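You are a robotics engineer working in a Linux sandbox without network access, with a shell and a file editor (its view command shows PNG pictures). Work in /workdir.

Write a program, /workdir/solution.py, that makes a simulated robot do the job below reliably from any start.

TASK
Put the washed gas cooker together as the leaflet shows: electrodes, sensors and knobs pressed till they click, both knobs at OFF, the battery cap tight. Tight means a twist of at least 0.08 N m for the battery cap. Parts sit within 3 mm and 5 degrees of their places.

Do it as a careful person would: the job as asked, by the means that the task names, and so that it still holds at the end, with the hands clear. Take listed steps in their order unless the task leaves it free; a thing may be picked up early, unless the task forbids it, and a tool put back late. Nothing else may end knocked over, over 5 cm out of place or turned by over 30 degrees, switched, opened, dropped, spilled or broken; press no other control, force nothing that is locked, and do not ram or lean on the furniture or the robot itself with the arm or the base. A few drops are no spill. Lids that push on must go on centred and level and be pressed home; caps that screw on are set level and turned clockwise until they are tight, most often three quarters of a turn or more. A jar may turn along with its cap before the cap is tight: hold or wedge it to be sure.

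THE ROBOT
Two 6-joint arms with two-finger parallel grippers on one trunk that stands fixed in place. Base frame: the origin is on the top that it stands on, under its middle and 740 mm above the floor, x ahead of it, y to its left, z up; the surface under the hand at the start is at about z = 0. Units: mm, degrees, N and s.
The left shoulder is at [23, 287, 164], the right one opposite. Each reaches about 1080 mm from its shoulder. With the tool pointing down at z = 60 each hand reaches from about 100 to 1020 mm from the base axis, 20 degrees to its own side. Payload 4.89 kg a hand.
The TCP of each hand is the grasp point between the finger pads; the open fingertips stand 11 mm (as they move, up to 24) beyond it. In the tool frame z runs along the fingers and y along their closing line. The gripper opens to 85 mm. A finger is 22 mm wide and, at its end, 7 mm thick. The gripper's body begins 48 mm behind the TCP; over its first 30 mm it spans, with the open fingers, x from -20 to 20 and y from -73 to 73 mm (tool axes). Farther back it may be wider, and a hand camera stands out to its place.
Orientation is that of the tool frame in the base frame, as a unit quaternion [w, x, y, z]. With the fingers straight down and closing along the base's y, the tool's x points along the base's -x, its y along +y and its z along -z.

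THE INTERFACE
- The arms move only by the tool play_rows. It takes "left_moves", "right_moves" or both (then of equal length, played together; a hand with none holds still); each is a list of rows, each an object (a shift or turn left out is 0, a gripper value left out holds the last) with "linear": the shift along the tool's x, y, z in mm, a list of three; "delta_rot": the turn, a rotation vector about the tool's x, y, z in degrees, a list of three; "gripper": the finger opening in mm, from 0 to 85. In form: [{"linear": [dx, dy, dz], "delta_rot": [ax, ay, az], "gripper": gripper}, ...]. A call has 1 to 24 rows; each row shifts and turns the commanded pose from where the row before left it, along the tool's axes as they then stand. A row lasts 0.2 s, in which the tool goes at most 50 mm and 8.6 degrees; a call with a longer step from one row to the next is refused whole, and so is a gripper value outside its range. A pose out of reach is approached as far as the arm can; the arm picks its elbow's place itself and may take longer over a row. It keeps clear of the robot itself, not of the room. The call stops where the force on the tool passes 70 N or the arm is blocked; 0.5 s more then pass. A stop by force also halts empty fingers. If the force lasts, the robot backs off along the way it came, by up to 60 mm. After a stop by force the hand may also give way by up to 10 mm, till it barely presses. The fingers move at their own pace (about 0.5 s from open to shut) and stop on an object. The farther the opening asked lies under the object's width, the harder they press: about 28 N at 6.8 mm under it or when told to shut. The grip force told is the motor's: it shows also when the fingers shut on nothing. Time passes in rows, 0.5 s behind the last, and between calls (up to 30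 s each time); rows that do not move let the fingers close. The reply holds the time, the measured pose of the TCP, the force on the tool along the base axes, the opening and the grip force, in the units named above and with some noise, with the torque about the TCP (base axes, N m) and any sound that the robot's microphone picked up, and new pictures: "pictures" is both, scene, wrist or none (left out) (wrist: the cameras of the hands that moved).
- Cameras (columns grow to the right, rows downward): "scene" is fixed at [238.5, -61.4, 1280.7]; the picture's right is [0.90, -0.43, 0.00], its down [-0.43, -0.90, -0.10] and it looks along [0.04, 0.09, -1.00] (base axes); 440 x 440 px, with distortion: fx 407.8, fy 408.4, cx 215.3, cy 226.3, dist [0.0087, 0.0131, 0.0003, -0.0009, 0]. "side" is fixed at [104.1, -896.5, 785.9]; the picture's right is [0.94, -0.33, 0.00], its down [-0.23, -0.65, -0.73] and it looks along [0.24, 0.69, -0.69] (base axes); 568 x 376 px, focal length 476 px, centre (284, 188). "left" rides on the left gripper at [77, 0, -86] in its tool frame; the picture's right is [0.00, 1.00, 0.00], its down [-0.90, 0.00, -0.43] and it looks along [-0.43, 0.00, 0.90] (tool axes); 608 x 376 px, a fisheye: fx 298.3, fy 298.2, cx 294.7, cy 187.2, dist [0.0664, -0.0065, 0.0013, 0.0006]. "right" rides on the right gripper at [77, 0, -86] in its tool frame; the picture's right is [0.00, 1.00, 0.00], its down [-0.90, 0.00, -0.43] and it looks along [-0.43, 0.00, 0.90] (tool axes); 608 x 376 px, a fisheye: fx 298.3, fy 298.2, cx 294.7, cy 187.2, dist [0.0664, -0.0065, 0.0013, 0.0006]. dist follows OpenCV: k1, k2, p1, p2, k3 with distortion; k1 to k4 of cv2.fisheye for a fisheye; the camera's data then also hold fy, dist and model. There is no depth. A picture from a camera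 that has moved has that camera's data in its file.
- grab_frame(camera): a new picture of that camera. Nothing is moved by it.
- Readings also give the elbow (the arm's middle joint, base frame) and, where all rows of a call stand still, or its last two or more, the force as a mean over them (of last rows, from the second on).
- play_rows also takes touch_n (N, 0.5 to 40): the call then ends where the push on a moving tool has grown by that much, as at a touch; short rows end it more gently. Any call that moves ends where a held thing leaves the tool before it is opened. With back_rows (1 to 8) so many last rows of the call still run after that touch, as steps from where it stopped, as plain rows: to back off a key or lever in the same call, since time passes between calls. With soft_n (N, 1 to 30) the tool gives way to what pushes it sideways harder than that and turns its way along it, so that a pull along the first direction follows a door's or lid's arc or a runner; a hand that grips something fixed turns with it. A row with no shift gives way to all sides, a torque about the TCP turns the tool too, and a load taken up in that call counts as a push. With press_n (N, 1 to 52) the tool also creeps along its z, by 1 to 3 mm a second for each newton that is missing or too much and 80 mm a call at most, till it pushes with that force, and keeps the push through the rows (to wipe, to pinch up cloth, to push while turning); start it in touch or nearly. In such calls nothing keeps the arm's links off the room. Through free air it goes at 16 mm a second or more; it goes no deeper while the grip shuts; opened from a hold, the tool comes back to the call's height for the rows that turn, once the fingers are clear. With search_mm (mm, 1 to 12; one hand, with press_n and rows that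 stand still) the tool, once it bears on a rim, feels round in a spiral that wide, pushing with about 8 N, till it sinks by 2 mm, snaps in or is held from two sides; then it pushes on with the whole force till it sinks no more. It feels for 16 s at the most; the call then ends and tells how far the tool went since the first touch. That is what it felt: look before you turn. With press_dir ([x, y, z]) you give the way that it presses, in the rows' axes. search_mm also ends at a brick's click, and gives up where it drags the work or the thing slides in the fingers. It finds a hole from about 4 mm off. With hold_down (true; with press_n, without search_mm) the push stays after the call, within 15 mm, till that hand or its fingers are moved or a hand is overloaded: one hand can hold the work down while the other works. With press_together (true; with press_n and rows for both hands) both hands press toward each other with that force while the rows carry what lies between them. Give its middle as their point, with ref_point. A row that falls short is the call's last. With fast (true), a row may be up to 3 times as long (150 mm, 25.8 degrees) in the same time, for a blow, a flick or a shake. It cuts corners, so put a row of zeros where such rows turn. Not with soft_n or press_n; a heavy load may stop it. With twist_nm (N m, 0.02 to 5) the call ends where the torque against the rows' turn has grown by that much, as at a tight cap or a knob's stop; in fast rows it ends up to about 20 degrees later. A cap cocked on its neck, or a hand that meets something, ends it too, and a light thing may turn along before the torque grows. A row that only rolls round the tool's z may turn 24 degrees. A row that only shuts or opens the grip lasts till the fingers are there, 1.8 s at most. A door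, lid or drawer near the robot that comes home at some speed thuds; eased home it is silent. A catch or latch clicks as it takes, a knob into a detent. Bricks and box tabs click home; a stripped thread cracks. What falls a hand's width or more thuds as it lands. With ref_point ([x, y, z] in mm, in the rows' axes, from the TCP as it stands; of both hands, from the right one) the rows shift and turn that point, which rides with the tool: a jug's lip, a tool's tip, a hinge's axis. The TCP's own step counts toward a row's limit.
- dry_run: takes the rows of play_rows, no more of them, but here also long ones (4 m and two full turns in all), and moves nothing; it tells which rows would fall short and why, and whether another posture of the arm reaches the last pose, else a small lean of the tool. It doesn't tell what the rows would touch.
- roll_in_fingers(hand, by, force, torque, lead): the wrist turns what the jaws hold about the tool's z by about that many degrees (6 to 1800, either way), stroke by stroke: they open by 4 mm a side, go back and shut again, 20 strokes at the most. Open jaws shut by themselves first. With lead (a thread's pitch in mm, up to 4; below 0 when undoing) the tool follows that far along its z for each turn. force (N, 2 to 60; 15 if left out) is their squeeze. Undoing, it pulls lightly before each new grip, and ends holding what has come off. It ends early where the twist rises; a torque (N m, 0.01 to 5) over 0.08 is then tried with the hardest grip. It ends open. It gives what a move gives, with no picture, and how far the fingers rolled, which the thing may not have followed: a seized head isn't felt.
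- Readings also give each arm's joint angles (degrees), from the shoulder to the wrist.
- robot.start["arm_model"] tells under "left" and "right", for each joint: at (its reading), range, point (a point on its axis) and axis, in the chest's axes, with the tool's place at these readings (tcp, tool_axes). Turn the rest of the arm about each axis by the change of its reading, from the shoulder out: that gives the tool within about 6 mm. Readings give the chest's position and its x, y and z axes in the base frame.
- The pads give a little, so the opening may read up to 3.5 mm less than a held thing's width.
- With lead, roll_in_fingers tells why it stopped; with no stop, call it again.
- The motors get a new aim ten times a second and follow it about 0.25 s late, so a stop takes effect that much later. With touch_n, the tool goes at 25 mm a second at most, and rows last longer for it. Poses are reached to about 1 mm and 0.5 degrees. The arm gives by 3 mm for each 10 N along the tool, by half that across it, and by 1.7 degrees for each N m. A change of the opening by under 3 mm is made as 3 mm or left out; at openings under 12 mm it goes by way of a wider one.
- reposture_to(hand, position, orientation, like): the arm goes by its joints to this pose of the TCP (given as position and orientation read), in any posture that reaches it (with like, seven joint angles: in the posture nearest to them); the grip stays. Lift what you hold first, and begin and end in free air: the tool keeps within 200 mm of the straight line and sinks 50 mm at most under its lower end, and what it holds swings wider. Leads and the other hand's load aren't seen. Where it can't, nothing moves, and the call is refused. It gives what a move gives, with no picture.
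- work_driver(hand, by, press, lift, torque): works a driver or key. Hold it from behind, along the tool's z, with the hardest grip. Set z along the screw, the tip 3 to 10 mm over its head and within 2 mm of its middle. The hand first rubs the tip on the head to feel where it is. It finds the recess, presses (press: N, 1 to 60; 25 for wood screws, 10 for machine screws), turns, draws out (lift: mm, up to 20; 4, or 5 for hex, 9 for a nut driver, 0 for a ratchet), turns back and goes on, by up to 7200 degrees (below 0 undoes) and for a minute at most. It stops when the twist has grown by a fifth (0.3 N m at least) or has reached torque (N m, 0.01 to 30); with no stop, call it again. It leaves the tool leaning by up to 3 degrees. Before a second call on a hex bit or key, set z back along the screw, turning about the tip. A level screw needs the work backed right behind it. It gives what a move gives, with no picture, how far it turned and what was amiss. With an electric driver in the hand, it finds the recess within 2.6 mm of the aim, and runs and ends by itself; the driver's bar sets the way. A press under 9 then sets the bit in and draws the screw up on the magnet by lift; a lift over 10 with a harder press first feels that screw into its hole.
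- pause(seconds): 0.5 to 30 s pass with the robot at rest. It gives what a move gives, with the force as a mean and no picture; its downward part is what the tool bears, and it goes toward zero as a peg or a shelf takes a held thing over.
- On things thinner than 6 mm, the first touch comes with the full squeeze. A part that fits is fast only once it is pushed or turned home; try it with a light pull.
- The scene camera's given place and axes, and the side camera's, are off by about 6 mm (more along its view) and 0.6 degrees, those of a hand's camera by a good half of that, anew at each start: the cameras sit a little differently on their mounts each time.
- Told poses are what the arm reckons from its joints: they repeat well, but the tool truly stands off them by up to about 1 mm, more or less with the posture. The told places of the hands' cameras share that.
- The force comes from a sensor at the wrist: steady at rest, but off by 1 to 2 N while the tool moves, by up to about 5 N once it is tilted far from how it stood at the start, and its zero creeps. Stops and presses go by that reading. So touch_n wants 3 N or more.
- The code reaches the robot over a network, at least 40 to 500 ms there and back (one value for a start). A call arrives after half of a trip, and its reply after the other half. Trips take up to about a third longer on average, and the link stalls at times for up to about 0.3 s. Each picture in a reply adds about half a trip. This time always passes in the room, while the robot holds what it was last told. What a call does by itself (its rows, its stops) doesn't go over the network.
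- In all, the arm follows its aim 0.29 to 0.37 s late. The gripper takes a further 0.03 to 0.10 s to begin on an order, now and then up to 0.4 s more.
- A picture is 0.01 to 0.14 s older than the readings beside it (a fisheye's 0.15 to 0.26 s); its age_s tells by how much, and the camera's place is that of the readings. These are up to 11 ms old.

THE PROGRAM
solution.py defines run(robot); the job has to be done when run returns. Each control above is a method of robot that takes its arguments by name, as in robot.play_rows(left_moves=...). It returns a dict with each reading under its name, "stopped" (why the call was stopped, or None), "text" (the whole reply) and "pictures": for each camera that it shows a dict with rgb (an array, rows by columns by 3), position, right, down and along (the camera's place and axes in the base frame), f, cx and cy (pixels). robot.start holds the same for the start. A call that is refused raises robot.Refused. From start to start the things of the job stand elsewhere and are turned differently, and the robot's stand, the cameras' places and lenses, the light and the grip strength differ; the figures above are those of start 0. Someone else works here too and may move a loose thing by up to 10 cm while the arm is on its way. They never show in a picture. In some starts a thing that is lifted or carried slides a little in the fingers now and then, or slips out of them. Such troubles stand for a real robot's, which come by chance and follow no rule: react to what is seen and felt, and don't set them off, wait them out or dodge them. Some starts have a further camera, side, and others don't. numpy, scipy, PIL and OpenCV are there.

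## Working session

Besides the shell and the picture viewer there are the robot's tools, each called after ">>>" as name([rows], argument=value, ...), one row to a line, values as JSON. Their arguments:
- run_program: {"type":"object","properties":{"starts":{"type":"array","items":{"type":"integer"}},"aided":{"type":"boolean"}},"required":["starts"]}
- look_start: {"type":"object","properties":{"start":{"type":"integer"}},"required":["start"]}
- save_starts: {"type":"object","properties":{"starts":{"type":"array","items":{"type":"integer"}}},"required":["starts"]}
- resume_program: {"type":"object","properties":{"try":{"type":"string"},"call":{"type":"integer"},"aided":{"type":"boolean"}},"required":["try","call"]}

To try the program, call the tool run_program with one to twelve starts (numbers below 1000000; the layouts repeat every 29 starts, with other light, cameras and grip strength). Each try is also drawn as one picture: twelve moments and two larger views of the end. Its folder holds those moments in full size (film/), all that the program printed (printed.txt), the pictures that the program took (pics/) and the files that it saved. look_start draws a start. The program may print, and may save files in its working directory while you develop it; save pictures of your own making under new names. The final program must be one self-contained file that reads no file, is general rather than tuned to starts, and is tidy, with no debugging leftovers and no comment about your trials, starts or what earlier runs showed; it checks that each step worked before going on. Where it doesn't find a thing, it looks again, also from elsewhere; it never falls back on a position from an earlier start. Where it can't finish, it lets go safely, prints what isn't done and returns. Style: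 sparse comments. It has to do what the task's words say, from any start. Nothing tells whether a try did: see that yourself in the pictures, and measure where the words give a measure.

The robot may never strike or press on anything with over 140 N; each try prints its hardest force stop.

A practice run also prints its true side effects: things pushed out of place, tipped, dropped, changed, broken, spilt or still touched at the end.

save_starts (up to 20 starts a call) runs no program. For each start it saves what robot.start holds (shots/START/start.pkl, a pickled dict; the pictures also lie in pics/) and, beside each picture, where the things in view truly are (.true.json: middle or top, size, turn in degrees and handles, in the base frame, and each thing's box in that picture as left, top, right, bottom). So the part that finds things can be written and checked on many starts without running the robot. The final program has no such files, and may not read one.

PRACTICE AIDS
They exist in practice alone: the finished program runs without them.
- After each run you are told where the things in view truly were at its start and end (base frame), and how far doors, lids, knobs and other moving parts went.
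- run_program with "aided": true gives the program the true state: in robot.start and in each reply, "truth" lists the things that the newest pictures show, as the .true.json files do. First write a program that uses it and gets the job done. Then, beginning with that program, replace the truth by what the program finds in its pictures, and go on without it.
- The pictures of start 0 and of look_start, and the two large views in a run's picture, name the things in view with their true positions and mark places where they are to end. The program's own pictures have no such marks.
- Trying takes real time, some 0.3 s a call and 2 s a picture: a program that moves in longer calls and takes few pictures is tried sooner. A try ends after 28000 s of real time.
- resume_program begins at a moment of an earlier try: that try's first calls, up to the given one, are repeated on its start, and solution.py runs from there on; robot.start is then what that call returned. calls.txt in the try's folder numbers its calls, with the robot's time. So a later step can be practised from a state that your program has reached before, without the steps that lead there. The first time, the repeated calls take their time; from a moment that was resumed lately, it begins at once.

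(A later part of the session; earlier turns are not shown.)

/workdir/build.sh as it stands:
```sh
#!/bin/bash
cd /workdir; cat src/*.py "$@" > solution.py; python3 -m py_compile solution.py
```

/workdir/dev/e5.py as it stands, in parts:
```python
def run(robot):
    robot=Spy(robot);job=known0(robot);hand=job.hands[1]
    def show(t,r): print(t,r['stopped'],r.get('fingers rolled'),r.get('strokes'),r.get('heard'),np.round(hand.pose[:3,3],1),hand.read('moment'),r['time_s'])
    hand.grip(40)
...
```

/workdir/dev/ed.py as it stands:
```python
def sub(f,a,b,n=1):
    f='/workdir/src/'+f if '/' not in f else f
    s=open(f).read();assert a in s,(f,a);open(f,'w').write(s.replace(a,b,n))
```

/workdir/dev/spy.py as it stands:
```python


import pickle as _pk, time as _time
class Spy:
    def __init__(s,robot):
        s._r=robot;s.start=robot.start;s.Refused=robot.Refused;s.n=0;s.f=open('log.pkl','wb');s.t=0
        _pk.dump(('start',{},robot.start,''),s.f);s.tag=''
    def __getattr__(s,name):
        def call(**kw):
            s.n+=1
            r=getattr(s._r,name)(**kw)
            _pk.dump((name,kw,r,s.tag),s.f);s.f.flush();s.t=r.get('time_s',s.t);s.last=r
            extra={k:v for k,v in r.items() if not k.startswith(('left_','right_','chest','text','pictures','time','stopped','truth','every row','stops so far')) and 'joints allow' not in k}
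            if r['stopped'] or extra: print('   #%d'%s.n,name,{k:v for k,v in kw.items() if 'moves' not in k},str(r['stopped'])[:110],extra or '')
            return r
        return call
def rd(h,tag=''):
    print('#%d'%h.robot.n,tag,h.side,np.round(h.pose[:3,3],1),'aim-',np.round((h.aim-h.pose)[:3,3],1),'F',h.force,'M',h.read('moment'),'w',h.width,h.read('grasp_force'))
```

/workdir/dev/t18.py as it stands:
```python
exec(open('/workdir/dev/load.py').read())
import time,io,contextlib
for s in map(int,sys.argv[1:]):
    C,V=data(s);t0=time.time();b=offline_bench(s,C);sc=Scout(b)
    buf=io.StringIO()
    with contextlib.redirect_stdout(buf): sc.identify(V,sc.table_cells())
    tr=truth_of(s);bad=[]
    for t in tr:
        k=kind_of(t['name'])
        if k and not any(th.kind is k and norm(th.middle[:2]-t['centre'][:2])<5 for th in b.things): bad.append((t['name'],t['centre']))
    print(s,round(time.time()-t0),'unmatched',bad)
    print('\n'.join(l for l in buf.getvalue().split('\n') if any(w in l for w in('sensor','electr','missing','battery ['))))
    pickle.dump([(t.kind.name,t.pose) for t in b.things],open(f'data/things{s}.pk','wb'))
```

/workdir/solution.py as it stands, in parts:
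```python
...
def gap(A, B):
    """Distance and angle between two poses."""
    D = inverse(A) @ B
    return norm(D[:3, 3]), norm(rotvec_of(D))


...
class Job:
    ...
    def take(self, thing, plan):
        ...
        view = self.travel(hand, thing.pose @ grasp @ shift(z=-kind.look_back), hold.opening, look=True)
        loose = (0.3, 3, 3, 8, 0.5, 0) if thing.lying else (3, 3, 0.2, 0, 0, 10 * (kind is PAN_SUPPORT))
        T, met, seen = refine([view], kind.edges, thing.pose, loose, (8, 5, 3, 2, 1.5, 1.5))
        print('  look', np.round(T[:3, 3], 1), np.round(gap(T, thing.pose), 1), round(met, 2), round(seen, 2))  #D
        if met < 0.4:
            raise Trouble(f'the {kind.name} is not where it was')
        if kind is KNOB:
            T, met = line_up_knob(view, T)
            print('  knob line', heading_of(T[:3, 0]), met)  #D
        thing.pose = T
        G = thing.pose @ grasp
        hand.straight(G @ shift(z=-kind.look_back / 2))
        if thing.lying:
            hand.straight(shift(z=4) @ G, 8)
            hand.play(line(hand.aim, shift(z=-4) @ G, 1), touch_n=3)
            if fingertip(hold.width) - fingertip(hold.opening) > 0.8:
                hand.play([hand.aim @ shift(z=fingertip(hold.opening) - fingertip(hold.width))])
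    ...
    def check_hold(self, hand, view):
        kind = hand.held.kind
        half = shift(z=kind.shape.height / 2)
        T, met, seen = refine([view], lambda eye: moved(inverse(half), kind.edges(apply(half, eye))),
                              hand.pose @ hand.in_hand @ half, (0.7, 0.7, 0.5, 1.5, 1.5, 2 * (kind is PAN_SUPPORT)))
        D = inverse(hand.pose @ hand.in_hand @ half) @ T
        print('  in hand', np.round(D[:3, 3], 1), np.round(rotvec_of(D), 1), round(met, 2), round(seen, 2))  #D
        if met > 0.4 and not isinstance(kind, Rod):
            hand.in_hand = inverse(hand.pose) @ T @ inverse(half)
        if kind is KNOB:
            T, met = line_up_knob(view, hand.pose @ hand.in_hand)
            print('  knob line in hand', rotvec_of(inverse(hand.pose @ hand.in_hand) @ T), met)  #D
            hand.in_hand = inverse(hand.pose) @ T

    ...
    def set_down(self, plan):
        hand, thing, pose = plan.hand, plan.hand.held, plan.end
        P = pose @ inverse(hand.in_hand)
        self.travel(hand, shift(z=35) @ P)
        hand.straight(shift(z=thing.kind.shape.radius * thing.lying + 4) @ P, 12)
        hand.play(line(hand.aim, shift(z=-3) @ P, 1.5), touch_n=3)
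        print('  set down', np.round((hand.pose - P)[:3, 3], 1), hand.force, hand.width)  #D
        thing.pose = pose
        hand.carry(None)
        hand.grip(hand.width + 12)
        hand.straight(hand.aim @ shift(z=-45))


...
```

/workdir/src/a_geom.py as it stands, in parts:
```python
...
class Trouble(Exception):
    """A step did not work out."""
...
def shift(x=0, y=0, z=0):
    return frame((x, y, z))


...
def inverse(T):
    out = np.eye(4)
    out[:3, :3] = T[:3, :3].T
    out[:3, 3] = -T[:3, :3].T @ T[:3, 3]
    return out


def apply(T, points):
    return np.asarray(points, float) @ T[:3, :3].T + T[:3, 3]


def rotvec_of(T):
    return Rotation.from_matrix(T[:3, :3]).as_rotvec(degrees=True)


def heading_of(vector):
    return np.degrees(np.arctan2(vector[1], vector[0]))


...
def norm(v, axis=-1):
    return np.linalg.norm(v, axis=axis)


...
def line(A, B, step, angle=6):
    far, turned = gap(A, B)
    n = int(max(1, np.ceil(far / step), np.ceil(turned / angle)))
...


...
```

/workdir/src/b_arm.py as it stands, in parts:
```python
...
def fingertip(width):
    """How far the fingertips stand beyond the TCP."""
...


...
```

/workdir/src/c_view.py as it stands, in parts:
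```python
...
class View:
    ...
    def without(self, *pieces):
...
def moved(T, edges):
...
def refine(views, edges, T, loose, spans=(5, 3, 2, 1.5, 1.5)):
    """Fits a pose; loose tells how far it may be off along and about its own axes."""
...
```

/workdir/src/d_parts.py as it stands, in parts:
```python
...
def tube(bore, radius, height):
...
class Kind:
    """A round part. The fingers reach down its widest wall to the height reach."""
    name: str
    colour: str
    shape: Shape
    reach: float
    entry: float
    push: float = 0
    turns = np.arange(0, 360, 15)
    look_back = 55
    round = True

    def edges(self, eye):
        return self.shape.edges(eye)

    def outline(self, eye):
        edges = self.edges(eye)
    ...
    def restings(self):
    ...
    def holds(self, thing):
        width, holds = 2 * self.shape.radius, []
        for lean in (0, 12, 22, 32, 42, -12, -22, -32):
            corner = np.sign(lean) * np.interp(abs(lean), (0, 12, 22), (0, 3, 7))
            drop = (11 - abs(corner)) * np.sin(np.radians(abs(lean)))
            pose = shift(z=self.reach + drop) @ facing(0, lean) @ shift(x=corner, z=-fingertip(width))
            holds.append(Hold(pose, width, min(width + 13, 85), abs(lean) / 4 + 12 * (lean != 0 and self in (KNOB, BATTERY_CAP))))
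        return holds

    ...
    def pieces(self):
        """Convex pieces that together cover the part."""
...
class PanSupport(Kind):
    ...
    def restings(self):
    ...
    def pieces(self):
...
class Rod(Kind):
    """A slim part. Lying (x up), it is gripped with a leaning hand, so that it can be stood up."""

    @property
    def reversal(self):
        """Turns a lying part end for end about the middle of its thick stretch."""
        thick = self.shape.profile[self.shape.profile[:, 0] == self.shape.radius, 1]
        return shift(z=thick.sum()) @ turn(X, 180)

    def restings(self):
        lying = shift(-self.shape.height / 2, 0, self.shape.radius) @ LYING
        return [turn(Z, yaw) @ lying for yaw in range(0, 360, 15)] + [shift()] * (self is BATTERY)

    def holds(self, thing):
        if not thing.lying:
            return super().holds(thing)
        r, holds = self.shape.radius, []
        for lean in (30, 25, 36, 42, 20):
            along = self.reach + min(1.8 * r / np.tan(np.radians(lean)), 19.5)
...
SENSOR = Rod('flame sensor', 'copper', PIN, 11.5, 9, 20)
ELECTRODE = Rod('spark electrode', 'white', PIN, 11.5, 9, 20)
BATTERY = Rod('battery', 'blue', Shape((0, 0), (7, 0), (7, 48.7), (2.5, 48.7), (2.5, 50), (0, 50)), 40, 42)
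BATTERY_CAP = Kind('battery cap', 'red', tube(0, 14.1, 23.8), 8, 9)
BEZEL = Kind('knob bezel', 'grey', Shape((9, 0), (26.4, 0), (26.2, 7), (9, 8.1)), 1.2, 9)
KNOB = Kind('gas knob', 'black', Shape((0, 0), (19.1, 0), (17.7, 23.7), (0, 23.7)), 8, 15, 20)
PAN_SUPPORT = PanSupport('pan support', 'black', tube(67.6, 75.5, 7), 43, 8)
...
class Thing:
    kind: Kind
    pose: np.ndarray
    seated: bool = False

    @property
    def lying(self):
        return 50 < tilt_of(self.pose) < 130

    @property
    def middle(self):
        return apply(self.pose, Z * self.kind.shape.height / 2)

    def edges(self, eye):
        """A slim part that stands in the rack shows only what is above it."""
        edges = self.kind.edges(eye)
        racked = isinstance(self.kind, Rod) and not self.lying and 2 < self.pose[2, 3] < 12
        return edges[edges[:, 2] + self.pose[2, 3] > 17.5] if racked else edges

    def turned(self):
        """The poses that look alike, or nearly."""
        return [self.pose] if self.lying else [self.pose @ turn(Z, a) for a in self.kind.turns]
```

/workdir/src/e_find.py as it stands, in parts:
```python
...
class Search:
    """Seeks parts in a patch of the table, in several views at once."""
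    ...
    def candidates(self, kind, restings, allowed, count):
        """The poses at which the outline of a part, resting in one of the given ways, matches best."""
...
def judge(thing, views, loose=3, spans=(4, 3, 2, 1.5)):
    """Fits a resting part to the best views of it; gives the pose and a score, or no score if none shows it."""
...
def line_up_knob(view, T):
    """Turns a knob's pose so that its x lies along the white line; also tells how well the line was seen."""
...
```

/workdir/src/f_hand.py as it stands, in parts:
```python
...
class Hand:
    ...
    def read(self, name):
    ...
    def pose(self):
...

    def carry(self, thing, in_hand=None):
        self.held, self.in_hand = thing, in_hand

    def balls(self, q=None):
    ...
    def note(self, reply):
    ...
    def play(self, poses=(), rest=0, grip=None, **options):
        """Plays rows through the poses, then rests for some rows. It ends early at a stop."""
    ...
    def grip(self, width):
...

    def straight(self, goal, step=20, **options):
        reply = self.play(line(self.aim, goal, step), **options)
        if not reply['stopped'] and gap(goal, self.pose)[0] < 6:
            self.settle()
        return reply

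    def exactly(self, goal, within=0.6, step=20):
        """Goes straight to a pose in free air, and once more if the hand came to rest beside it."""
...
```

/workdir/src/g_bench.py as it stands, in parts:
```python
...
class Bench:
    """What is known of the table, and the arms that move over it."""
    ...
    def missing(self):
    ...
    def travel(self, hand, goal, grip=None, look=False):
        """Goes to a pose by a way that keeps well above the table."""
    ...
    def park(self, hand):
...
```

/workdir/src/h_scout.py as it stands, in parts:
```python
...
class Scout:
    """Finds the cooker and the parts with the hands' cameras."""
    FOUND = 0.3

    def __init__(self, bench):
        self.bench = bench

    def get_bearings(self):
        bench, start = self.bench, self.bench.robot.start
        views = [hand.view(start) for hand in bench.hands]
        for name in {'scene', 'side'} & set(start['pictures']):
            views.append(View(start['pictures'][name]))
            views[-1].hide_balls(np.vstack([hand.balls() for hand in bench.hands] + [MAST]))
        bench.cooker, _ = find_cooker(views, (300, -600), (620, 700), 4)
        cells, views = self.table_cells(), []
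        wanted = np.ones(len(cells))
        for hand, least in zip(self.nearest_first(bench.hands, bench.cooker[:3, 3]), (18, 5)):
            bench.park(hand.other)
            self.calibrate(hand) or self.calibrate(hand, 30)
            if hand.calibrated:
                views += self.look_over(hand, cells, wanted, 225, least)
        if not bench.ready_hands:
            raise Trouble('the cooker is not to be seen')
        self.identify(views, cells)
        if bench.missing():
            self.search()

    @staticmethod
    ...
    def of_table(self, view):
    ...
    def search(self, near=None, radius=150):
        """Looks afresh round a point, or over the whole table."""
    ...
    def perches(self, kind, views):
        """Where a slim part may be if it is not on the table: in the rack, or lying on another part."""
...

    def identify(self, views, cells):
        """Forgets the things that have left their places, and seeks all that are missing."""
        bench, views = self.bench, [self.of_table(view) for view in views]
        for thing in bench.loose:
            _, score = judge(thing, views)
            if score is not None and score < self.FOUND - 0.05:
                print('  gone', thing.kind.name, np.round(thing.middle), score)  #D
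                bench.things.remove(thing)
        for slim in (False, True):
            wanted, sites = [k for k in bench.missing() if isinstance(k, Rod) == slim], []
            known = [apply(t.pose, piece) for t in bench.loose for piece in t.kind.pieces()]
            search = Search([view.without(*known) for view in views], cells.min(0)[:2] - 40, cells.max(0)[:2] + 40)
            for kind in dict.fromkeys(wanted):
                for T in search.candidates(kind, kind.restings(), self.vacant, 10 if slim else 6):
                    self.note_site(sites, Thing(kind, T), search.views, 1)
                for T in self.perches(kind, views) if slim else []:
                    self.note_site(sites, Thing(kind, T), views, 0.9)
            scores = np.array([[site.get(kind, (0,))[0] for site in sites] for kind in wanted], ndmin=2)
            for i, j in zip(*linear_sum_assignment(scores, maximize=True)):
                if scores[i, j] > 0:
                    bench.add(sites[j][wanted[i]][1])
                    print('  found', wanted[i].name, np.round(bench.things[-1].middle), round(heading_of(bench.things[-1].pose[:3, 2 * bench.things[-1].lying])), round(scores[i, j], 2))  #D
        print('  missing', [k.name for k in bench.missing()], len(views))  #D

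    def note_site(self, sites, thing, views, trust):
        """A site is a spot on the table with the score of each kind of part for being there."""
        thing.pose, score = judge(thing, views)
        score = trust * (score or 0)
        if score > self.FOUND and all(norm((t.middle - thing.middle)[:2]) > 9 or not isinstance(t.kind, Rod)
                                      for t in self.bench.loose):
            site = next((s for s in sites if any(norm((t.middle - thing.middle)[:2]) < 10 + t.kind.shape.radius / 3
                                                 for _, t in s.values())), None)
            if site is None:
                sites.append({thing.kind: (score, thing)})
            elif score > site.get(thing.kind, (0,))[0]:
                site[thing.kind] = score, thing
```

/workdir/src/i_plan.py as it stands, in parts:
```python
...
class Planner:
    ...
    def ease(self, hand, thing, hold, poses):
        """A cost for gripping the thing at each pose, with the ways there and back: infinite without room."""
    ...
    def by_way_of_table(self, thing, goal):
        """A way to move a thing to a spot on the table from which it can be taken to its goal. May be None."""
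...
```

```bash
cd /workdir && python3 - <<'E'
exec(open('dev/ed.py').read())
s=open('src/h_scout.py').read();a=s.index('    def identify(')
s=s[:a]+'''    def identify(self, views, cells):
        """Forgets the things that have left their places, and seeks all that are missing."""
        bench, views = self.bench, [self.of_table(view) for view in views]
        low, high = cells.min(0)[:2] - 40, cells.max(0)[:2] + 40
        for thing in bench.loose:
            if norm((cells - thing.middle)[:, :2]).min() < 30 and (judge(thing, views)[1] or 0) < self.SURE:
                print('  gone', thing.kind.name, np.round(thing.middle), judge(thing, views)[1])  #D
                bench.things.remove(thing)
        self.seek([kind for kind in bench.missing() if kind not in PINS], views, Search(views, low, high))
        known = [apply(thing.pose, piece) for thing in bench.loose for piece in thing.kind.pieces()]
        self.seek([kind for kind in bench.missing() if kind in PINS or kind is BATTERY], views,
                  Search([view.without(*known) for view in views], low, high))
        print('  missing', [k.name for k in bench.missing()], len(views))  #D

    def seek(self, wanted, views, search):
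        """Shares the spots where something seems to be among the wanted kinds, so that they fit best in all."""
        sites = []
        for kind in dict.fromkeys(wanted):
            for T in search.candidates(kind, kind.restings(), self.vacant, 10 if kind in PINS else 6):
                self.note_site(sites, Thing(kind, T), search.views, 1)
            for T in self.perches(kind, views) if isinstance(kind, Rod) else []:
                self.note_site(sites, Thing(kind, T), views, 0.9)
        scores = np.array([[site[kind].score if kind in site else 0 for site in sites] for kind in wanted], ndmin=2)
        for i, j in zip(*linear_sum_assignment(scores, maximize=True)):
            if scores[i, j] > 0:
                self.bench.add(sites[j][wanted[i]])
                t = self.bench.things[-1]; print('  found', t.kind.name, np.round(t.middle), round(heading_of(t.pose[:3, 2 * t.lying])), round(t.score, 2))  #D

    def note_site(self, sites, thing, views, trust):
        """A site holds, for each kind of part, the best guess at one spot."""
        def beside(other):
            return norm((other.middle - thing.middle)[:2]) < 9 + min(t.kind.shape.radius for t in (thing, other)) / 3

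        thing.pose, score = judge(thing, views)
        thing.score = trust * (score or 0) * 0.7 ** sum(t.kind is thing.kind and beside(t) for t in self.mistaken)
        if thing.score > self.FOUND and not any(beside(t) for t in self.bench.loose if isinstance(t.kind, Rod)):
            site = next((site for site in sites if any(map(beside, site.values()))), None)
            if site is None:
                sites.append({thing.kind: thing})
            elif thing.kind not in site or thing.score > site[thing.kind].score:
                site[thing.kind] = thing
'''
open('src/h_scout.py','w').write(s)
sub('h_scout.py','''        self.seek([kind for kind in bench.missing() if kind not in PINS], views, Search(views, low, high))
        known = [apply(thing.pose, piece) for thing in bench.loose for piece in thing.kind.pieces()]
        self.seek([kind for kind in bench.missing() if kind in PINS or kind is BATTERY], views,
''','''        search = Search(views, low, high)
        self.seek([kind for kind in bench.missing() if not isinstance(kind, Rod)], views, search)
        self.seek([kind for kind in bench.missing() if kind is BATTERY], views, search)
        known = [apply(thing.pose, piece) for thing in bench.loose for piece in thing.kind.pieces()]
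        self.seek([kind for kind in bench.missing() if kind in PINS], views,
''')
sub('h_scout.py','''    FOUND = 0.3

    def __init__(self, bench):
        self.bench = bench
''','''    FOUND, SURE = 0.3, 0.45

    def __init__(self, bench):
        self.bench = bench
        self.mistaken = []
''')
sub('h_scout.py','''        if bench.missing():
            self.search()
''','''        for thing in bench.loose:
            if thing.score < self.SURE and thing in bench.things:
                self.search(thing.middle, 50)
        if bench.missing():
            self.search()
''')
sub('d_parts.py',"BATTERY = Rod(","PINS = SENSOR, ELECTRODE\nBATTERY = Rod(")
sub('d_parts.py',"    seated: bool = False\n","    score: float = 1\n    seated: bool = False\n")
E
cat > src/j_job.py <<'E'


# ---------------------------------------------------------------- the job

class Job:
    def __init__(self, robot):
        self.bench = Bench(robot)
        self.scout, self.planner = Scout(self.bench), Planner(self.bench)
        self.plan = None

    def assemble(self):
        self.scout.get_bearings()
        for seat in self.bench.seats:
            self.fill(seat)

    def fill(self, seat):
        for attempt in range(10):
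            print('==', seat.kind.name, attempt, '#', self.bench.robot.n, self.bench.robot.t)  #D
            self.bench.robot.tag = seat.kind.name  #D
            try:
                plan, direct = self.choose(seat)
                self.take(plan)
                if not direct:
                    self.set_down(plan)
                    continue
                self.put(seat, plan)
                return
            except Trouble as trouble:
                print(f'{seat.kind.name}: {trouble}')
                self.recover()
        raise Trouble(f'the {seat.kind.name} could not be fitted')

    def choose(self, seat):
        """Plans for the handiest part of the seat's kind; also tells whether it can go to the seat at once."""
        bench, goal = self.bench, self.bench.cooker @ seat.pose
        things = [thing for thing in bench.loose if thing.kind is seat.kind]
        if not things:
            self.scout.search()
            raise Trouble('it had to be sought')
        plans = [self.planner.direct(thing, goal) for thing in things if not thing.perched]
        plans = sorted(filter(None, plans), key=lambda plan: plan.cost)
        for plan in plans[:1] or (self.planner.by_way_of_table(thing, goal) for thing in things):
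            if plan:
                print('  plan', 'direct' if plans else 'shift', plan.hand.side, np.round(plan.thing.middle), round(plan.hold.cost, 1), round(plan.hold.width), np.round(rotvec_of(plan.start @ plan.hold.pose)), round(plan.cost, 1), np.round(plan.end[:3, 3]))  #D
                self.plan = plan
                return plan, bool(plans)
        raise Trouble('there is no room to grip it')

    def recover(self):
        for hand in self.bench.hands:
            if hand.held and not hand.lost:
                print('  STOP holding'); raise SystemExit  #D
            if hand.held:
                thing = hand.held
                thing.pose = hand.pose @ hand.in_hand
                hand.carry(None)
                self.seek_again(thing)

    def seek_again(self, thing):
        self.bench.things.remove(thing)
        self.scout.search(thing.middle)

    # ------------------------------------------------------------ taking a part

    def take(self, plan):
        bench, thing, hand, hold, kind = self.bench, plan.thing, plan.hand, plan.hold, plan.thing.kind
        as_held = inverse(thing.pose) @ plan.start
        grasp = as_held @ hold.pose
        plan.end = plan.end @ inverse(as_held)
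        bench.park(hand.other)
        view = bench.travel(hand, thing.pose @ grasp @ shift(z=-kind.look_back), hold.opening, look=True)
        self.look_closely(thing, view)
        if np.isinf(self.planner.ease(hand, thing, hold, [thing.pose @ as_held])[0]):
            raise Trouble('it lies otherwise than it seemed to')
        G = thing.pose @ grasp
        self.reach_down(plan, G)
        hand.grip(0)
        print('  shut', np.round((inverse(G) @ hand.pose)[:3, 3], 1), hand.force, hand.width)  #D
        hand.carry(thing, shift(*-(inverse(G) @ hand.pose)[:3, 3] * [1, 0, 1]) @ inverse(grasp))
        hand.straight(shift(z=8) @ hand.aim, 4)
        hand.straight(shift(z=42) @ hand.aim, 14)
        print('  lifted', hand.force, hand.width)  #D
        if hand.lost:
            raise Trouble('it is not in the hand')

    def look_closely(self, thing, view):
        kind, view = thing.kind, self.scout.of_table(view)
        loose = (0.3, 3, 3, 8, 0.5, 0) if thing.lying else (3, 3, 0.2, 0, 0, 10 * (kind is PAN_SUPPORT))
        T, met, seen = refine([view], thing.edges, thing.pose, loose, (8, 5, 3, 2, 1.5, 1.5))
        T2, score = judge(Thing(kind, T), [view], 1, (2, 1.5))
        print('  look', np.round(T[:3, 3], 1), np.round(gap(T, thing.pose), 1), round(met, 2), round(seen, 2), score, np.round(gap(T, T2), 1), np.round(judge.last[0], 2))  #D
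        if met < 0.4 or (score or 1) < 0.25:
            self.seek_again(thing)
            raise Trouble('it is not where it was')
        if kind is KNOB:
            T, met = line_up_knob(view, T)
            print('  knob line', heading_of(T[:3, 0]), met)  #D
        thing.pose = T

    def reach_down(self, plan, G):
        thing, hand, hold = plan.thing, plan.hand, plan.hold
        if thing.lying:
            hand.straight(shift(z=14) @ G, 12)
            hand.play(line(hand.aim, shift(z=-4) @ G, 1.2), touch_n=3)
        else:
            hand.straight(G @ shift(z=-min(thing.kind.shape.height + 8, 30)))
            hand.play(line(hand.aim, G, 5), touch_n=5)
        print('  at', np.round((inverse(G) @ hand.pose)[:3, 3], 1), hand.force)  #D
        if gap(G, hand.pose)[0] > 4.5:
            hand.straight(G @ shift(z=-thing.kind.look_back))
            self.seek_again(thing)
            raise Trouble('the fingers met something')
        growth = fingertip(hold.width) - fingertip(hold.opening)
        if thing.lying and growth > 0.8:
            hand.play([hand.aim @ shift(z=-growth)])

    def check_hold(self, hand, view):
        """Measures how the part sits in the fingers."""
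        kind = hand.held.kind
        if hand.lost:
            raise Trouble('it slipped out of the fingers')
        edges = lambda eye: moved(hand.in_hand, kind.edges(apply(inverse(hand.in_hand), eye)))
        W, wmet, seen = refine([view], edges, hand.pose, (3, 0.7, 3, 1, 8, 1), (10, 7, 5, 3, 2, 1.5, 1.5))
        T, met, seen = refine([view], edges, hand.pose, (1, 0.7, 0.5, 0, 0, 2 * (kind is PAN_SUPPORT)))
        D, E = inverse(hand.pose) @ T, inverse(hand.pose) @ W
        print('  in hand', np.round(D[:3, 3], 1), np.round(rotvec_of(D), 1), round(met, 2), round(seen, 2), 'wide', np.round(E[:3, 3], 1), np.round(rotvec_of(E), 1), round(wmet, 2), hand.width)  #D
        if met > 0.4 and not isinstance(kind, Rod):
            hand.in_hand = D @ hand.in_hand
        if kind is KNOB:
            T, met = line_up_knob(view, hand.pose @ hand.in_hand)
            print('  knob line in hand', rotvec_of(inverse(hand.pose @ hand.in_hand) @ T), met)  #D
            hand.in_hand = inverse(hand.pose) @ T

    def set_down(self, plan):
        hand, thing = plan.hand, plan.thing
        P = plan.end @ inverse(hand.in_hand)
        self.bench.travel(hand, shift(z=45) @ P)
        if hand.lost:
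            raise Trouble('it slipped out of the fingers')
        hand.straight(shift(z=thing.kind.shape.radius * thing.lying + 6) @ P, 12)
        hand.play(line(hand.aim, shift(z=-3) @ P, 1.5), touch_n=3)
        print('  set down', np.round((hand.pose - P)[:3, 3], 1), hand.force, hand.width)  #D
        thing.pose = plan.end
        hand.carry(None)
        hand.grip(hand.width + 12)
        hand.straight(hand.aim @ shift(z=-55))

    # ------------------------------------------------------------ fitting a part

    def local_cooker(self, view):
        """The cooker's pose as this hand sees it from here."""
        bench = self.bench
        view = view.without(*[apply(t.pose, piece) for t in bench.things if t.seated for piece in t.kind.pieces()])
        C, met, seen = refine([view], cooker_edges, bench.cooker, (1, 1, 0.5, 0.05, 0.05, 0.2), (3, 2, 1.5, 1.5))
        print('  cooker', np.round((C - bench.cooker)[:3, 3], 1), np.round(rotvec_of(inverse(bench.cooker) @ C), 2), round(met, 2), round(seen, 2))  #D
        return C

    def put(self, seat, plan):
        bench, hand, kind, thing = self.bench, plan.hand, seat.kind, plan.thing
        place = inverse(bench.cooker) @ plan.end
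        view = bench.travel(hand, shift(z=kind.entry + 22) @ bench.cooker @ place @ inverse(hand.in_hand), look=True)
        self.check_hold(hand, view)
        C = self.local_cooker(view.without(*[apply(hand.pose @ hand.in_hand, piece) for piece in kind.pieces()]))
        P = C @ place @ inverse(hand.in_hand)
        hand.exactly(shift(z=kind.entry + 2) @ P, step=10)
        heard = [hand.play(line(hand.aim, shift(z=-4) @ P, 2 if kind.entry < 20 else 4), touch_n=4).get('heard')]
        print('  down', np.round((hand.pose - P)[:3, 3], 1), hand.force)  #D
        heard.append(hand.press(kind.push).get('heard'))
        print('  pressed', np.round((hand.pose - P)[:3, 3], 1), hand.force, hand.width, heard)  #D
        if kind is BATTERY_CAP:
            self.screw(hand, P)
        thing.pose, thing.seated, seat.thing = bench.cooker @ seat.pose, True, thing
        hand.carry(None)
        hand.grip(plan.hold.opening)
        view = hand.view(hand.straight(hand.aim @ shift(z=-kind.look_back), rest=2, pictures='wrist'))
        C = self.local_cooker(view)
        T, met, seen = refine([view], kind.edges, C @ seat.pose, (2, 2, 2, 3, 3, 5 * (kind is PAN_SUPPORT)))
        if kind is KNOB: T = line_up_knob(view, T)[0]  #D
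        D = inverse(C @ seat.pose) @ T
        print('  seated', np.round(D[:3, 3], 1), np.round(rotvec_of(D), 1), round(met, 2), round(seen, 2))  #D

    def screw(self, hand, P):
        for _ in range(6):
            reply = hand.note(self.bench.robot.roll_in_fingers(hand=hand.side, by=720, force=15, torque=0.18, lead=1.5))
            hand.aim = hand.pose
            print('  rolled', np.round((hand.pose - P)[:3, 3], 1), reply.get('fingers rolled'), reply['stopped'])  #D
            if reply['stopped'] and abs(reply['fingers rolled']) < 15:
                return
        raise Trouble('it does not come tight')


def run(robot):
    robot = Spy(robot)  #D
    job = Job(robot)
    try:
        job.assemble()
    except Trouble as trouble:
        print('Not done:', trouble)
    except SystemExit:  #D
        pass  #D
    print('END', robot.n, robot.t)  #D
E
python3 - <<'E'
exec(open('dev/ed.py').read())
sub('d_parts.py','    push: float = 0\n','    push: float = 6\n')
sub('d_parts.py',"tube(0, 14.1, 23.8), 8, 9)","tube(0, 14.1, 23.8), 8, 11, 4)")
sub('d_parts.py','''    @property
    def middle(self):''','''    @property
    def perched(self):
        return self.lying and self.middle[2] > self.kind.shape.radius + 3

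    @property
    def middle(self):''')
sub('d_parts.py','''        for lean in (0, 12, 22, 32, 42, -12, -22, -32):
''','''        for lean in (0, 12, 22, 32, 42, -12, -22, -32):
''')
sub('f_hand.py','''    def carry(self, thing, in_hand=None):
        self.held, self.in_hand = thing, in_hand
''','''    @property
    def lost(self):
        """Whether the fingers have shut further than the held thing would let them."""
        return self.width < 0.5 * min(self.held.kind.thickness, 16)

    def carry(self, thing, in_hand=None):
        self.held, self.in_hand = thing, in_hand
''')
sub('f_hand.py','''    def straight(self''','''    def press(self, force, **options):
        reply = self.play(rest=8, press_n=force, press_dir=(-self.aim[2, :3]).tolist(), **options)
        self.aim = self.pose
        return reply

    def straight(self''')
sub('d_parts.py','''    def edges(self, eye):
        return self.shape.edges(eye)
''','''    @property
    def thickness(self):
        """What lies between the fingers."""
        return 2 * self.shape.radius if self.shape.bore < 30 else 3

    def edges(self, eye):
        return self.shape.edges(eye)
''')
sub('/workdir/dev/spy.py',"'every row'","'head pan','every row'")
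E
grep -h "fingers rolled" -r runs/01[23]*/printed.txt | head -3 | cut -c1-400; grep -h "shut\|lifted" runs/009*/printed.txt runs/01[01]*/printed.txt | head -60 | cut -c1-100
```

```text
   #26 roll_in_fingers {'hand': 'right', 'by': 720, 'force': 15, 'torque': 0.12, 'lead': 2} None {'fingers rolled': 720.0, 'strokes': 6}
fingers rolled: 720.0
   #28 roll_in_fingers {'hand': 'right', 'by': 720, 'force': 15, 'torque': 0.12, 'lead': 2} the twist at the wrist rose to the torque asked for {'fingers rolled': 342.0, 'strokes': 5}
  shut [ 0.3 -0.1  0.4] [ 0.3 -0.1 -0.1] 32.8
  lifted [-0.6  0.  -1.3] 32.8
  shut [-0.1 -0.4  0.7] [0.2 0.3 0.4] 8.8
  lifted [-0.5  0.2 -0.5] 8.8
  shut [-0.5  0.1  0.4] [-0.7 -0.5 -0.8] 32.5
  lifted [ 0.1  0.1 -1.4] 32.5
  shut [-0.  -0.2  0.7] [-0.1  0.4 -0.3] 8.8
  lifted [-0.6  0.1 -0.8] 8.8
  shut [0.1 0.3 0.7] [ 0.  -0.1  0. ] 8.8
  lifted [-0.3 -0.6 -1.3] 8.8
  shut [ 0.6 -0.6  0.2] [ 0.  -0.2  0. ] 9.2
  lifted [-0.2  0.  -0.6] 9.2
  shut [-0.3  0.5 -0.1] [-0.1  0.   0.5] 32.0
  lifted [ 0.2  0.2 -0.3] 32.0
  shut [ 0.  -0.2  0.5] [-1.1  0.3 -0.2] 9.2
  lifted [-0.5  0.5 -1.3] 9.2
  shut [-0.1  0.7 -0.4] [-1.1  1.3 -0.2] 5.3
  lifted [-1.3  1.1 -1.3] 4.8
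  shut [ 0.6  0.5 -0.3] [-0.1  0.1  0.9] 5.3
  lifted [-0.1  0.1 -0.7] 5.3
  shut [-0.3 -0.5  0. ] [0.3 0.3 0.2] 57.6
  lifted [ 0.1 -0.7 -1.4] 57.6
  shut [ 0.3 -0.3  0.3] [-0.1 -0.3  0.6] 44.0
  lifted [ 0.   0.3 -0.5] 44.0
  shut [-0.3 -0.  -0.3] [-0.2  1.1  0.1] 58.0
  lifted [-0.3  0.4 -2.1] 58.0
  shut [ 0.1 -0.2  0.1] [1.1 0.2 0.8] 44.0
  lifted [ 0.1  0.2 -0.6] 44.0
  shut [ 0.3 -0.6 -0.3] [-0.2 -0.1  0.3] 58.5
  lifted [ 0.  -0.3 -1.6] 58.5
  shut [ 0.2 -0.4 -0.2] [-0.5 -0.4  0.1] 44.9
  lifted [-0.4  0.3 -1. ] 44.9
  shut [ 0.1 -0.2 -0.7] [-1.1  0.   1.4] 6.0
  lifted [-0.3 -0.2 -4.4] 6.0
  shut [-0.1  0.5 -0.5] [-1.1 -0.3  0. ] 6.0
  lifted [-0.6  0.  -4. ] 6.0
  shut [-0.1  0.2 -1.7] [-1.  -0.7  3.1] 53.6
  lifted [ 0.4 -0.1 -1.3] 53.6
  shut [0.1 0.3 0.2] [-0.2 -0.2  0.3] 53.2
  lifted [-0.7  0.5  0. ] 53.2
  shut [-0.5 -0.3 -0.6] [-0.8  0.1  1. ] 13.9
  lifted [-0.4  0.8 -0.8] 13.9
  shut [ 0.5 -0.3  0.1] [-0.5 -0.6  0.3] 38.4
  lifted [-1.2 -0.1 -0.4] 38.4
  shut [-0.3  0.4  0.1] [-0.1 -0.2  1. ] 39.3
  lifted [-0.3 -0.5 -1.1] 39.3
  shut [ 0.3 -0.1  0.7] [-0.9 -0.5  0. ] 28.4
  lifted [-0.7 -0.6 -1. ] 28.4
```

```bash
cd /workdir && sed -i 's/if self.shape.bore < 30 else 3$/if self.shape.bore < 30 else 5/' src/d_parts.py && ./build.sh dev/spy.py && timeout 100 python3 dev/t18.py 10 && git add -A >/dev/null && git commit -qm "full flow, first version"
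```

```text
10 32 unmatched []
  found battery [ 292. -133.   25.] 0 0.51
  found flame sensor [ 267. -222.    4.] -64 0.65
  found flame sensor [ 129. -176.    4.] -96 0.72
  found spark electrode [177. -42.   4.] 86 0.61
  found spark electrode [196. -91.   4.] -84 0.57
  missing [] 20bash: git: command not found
```

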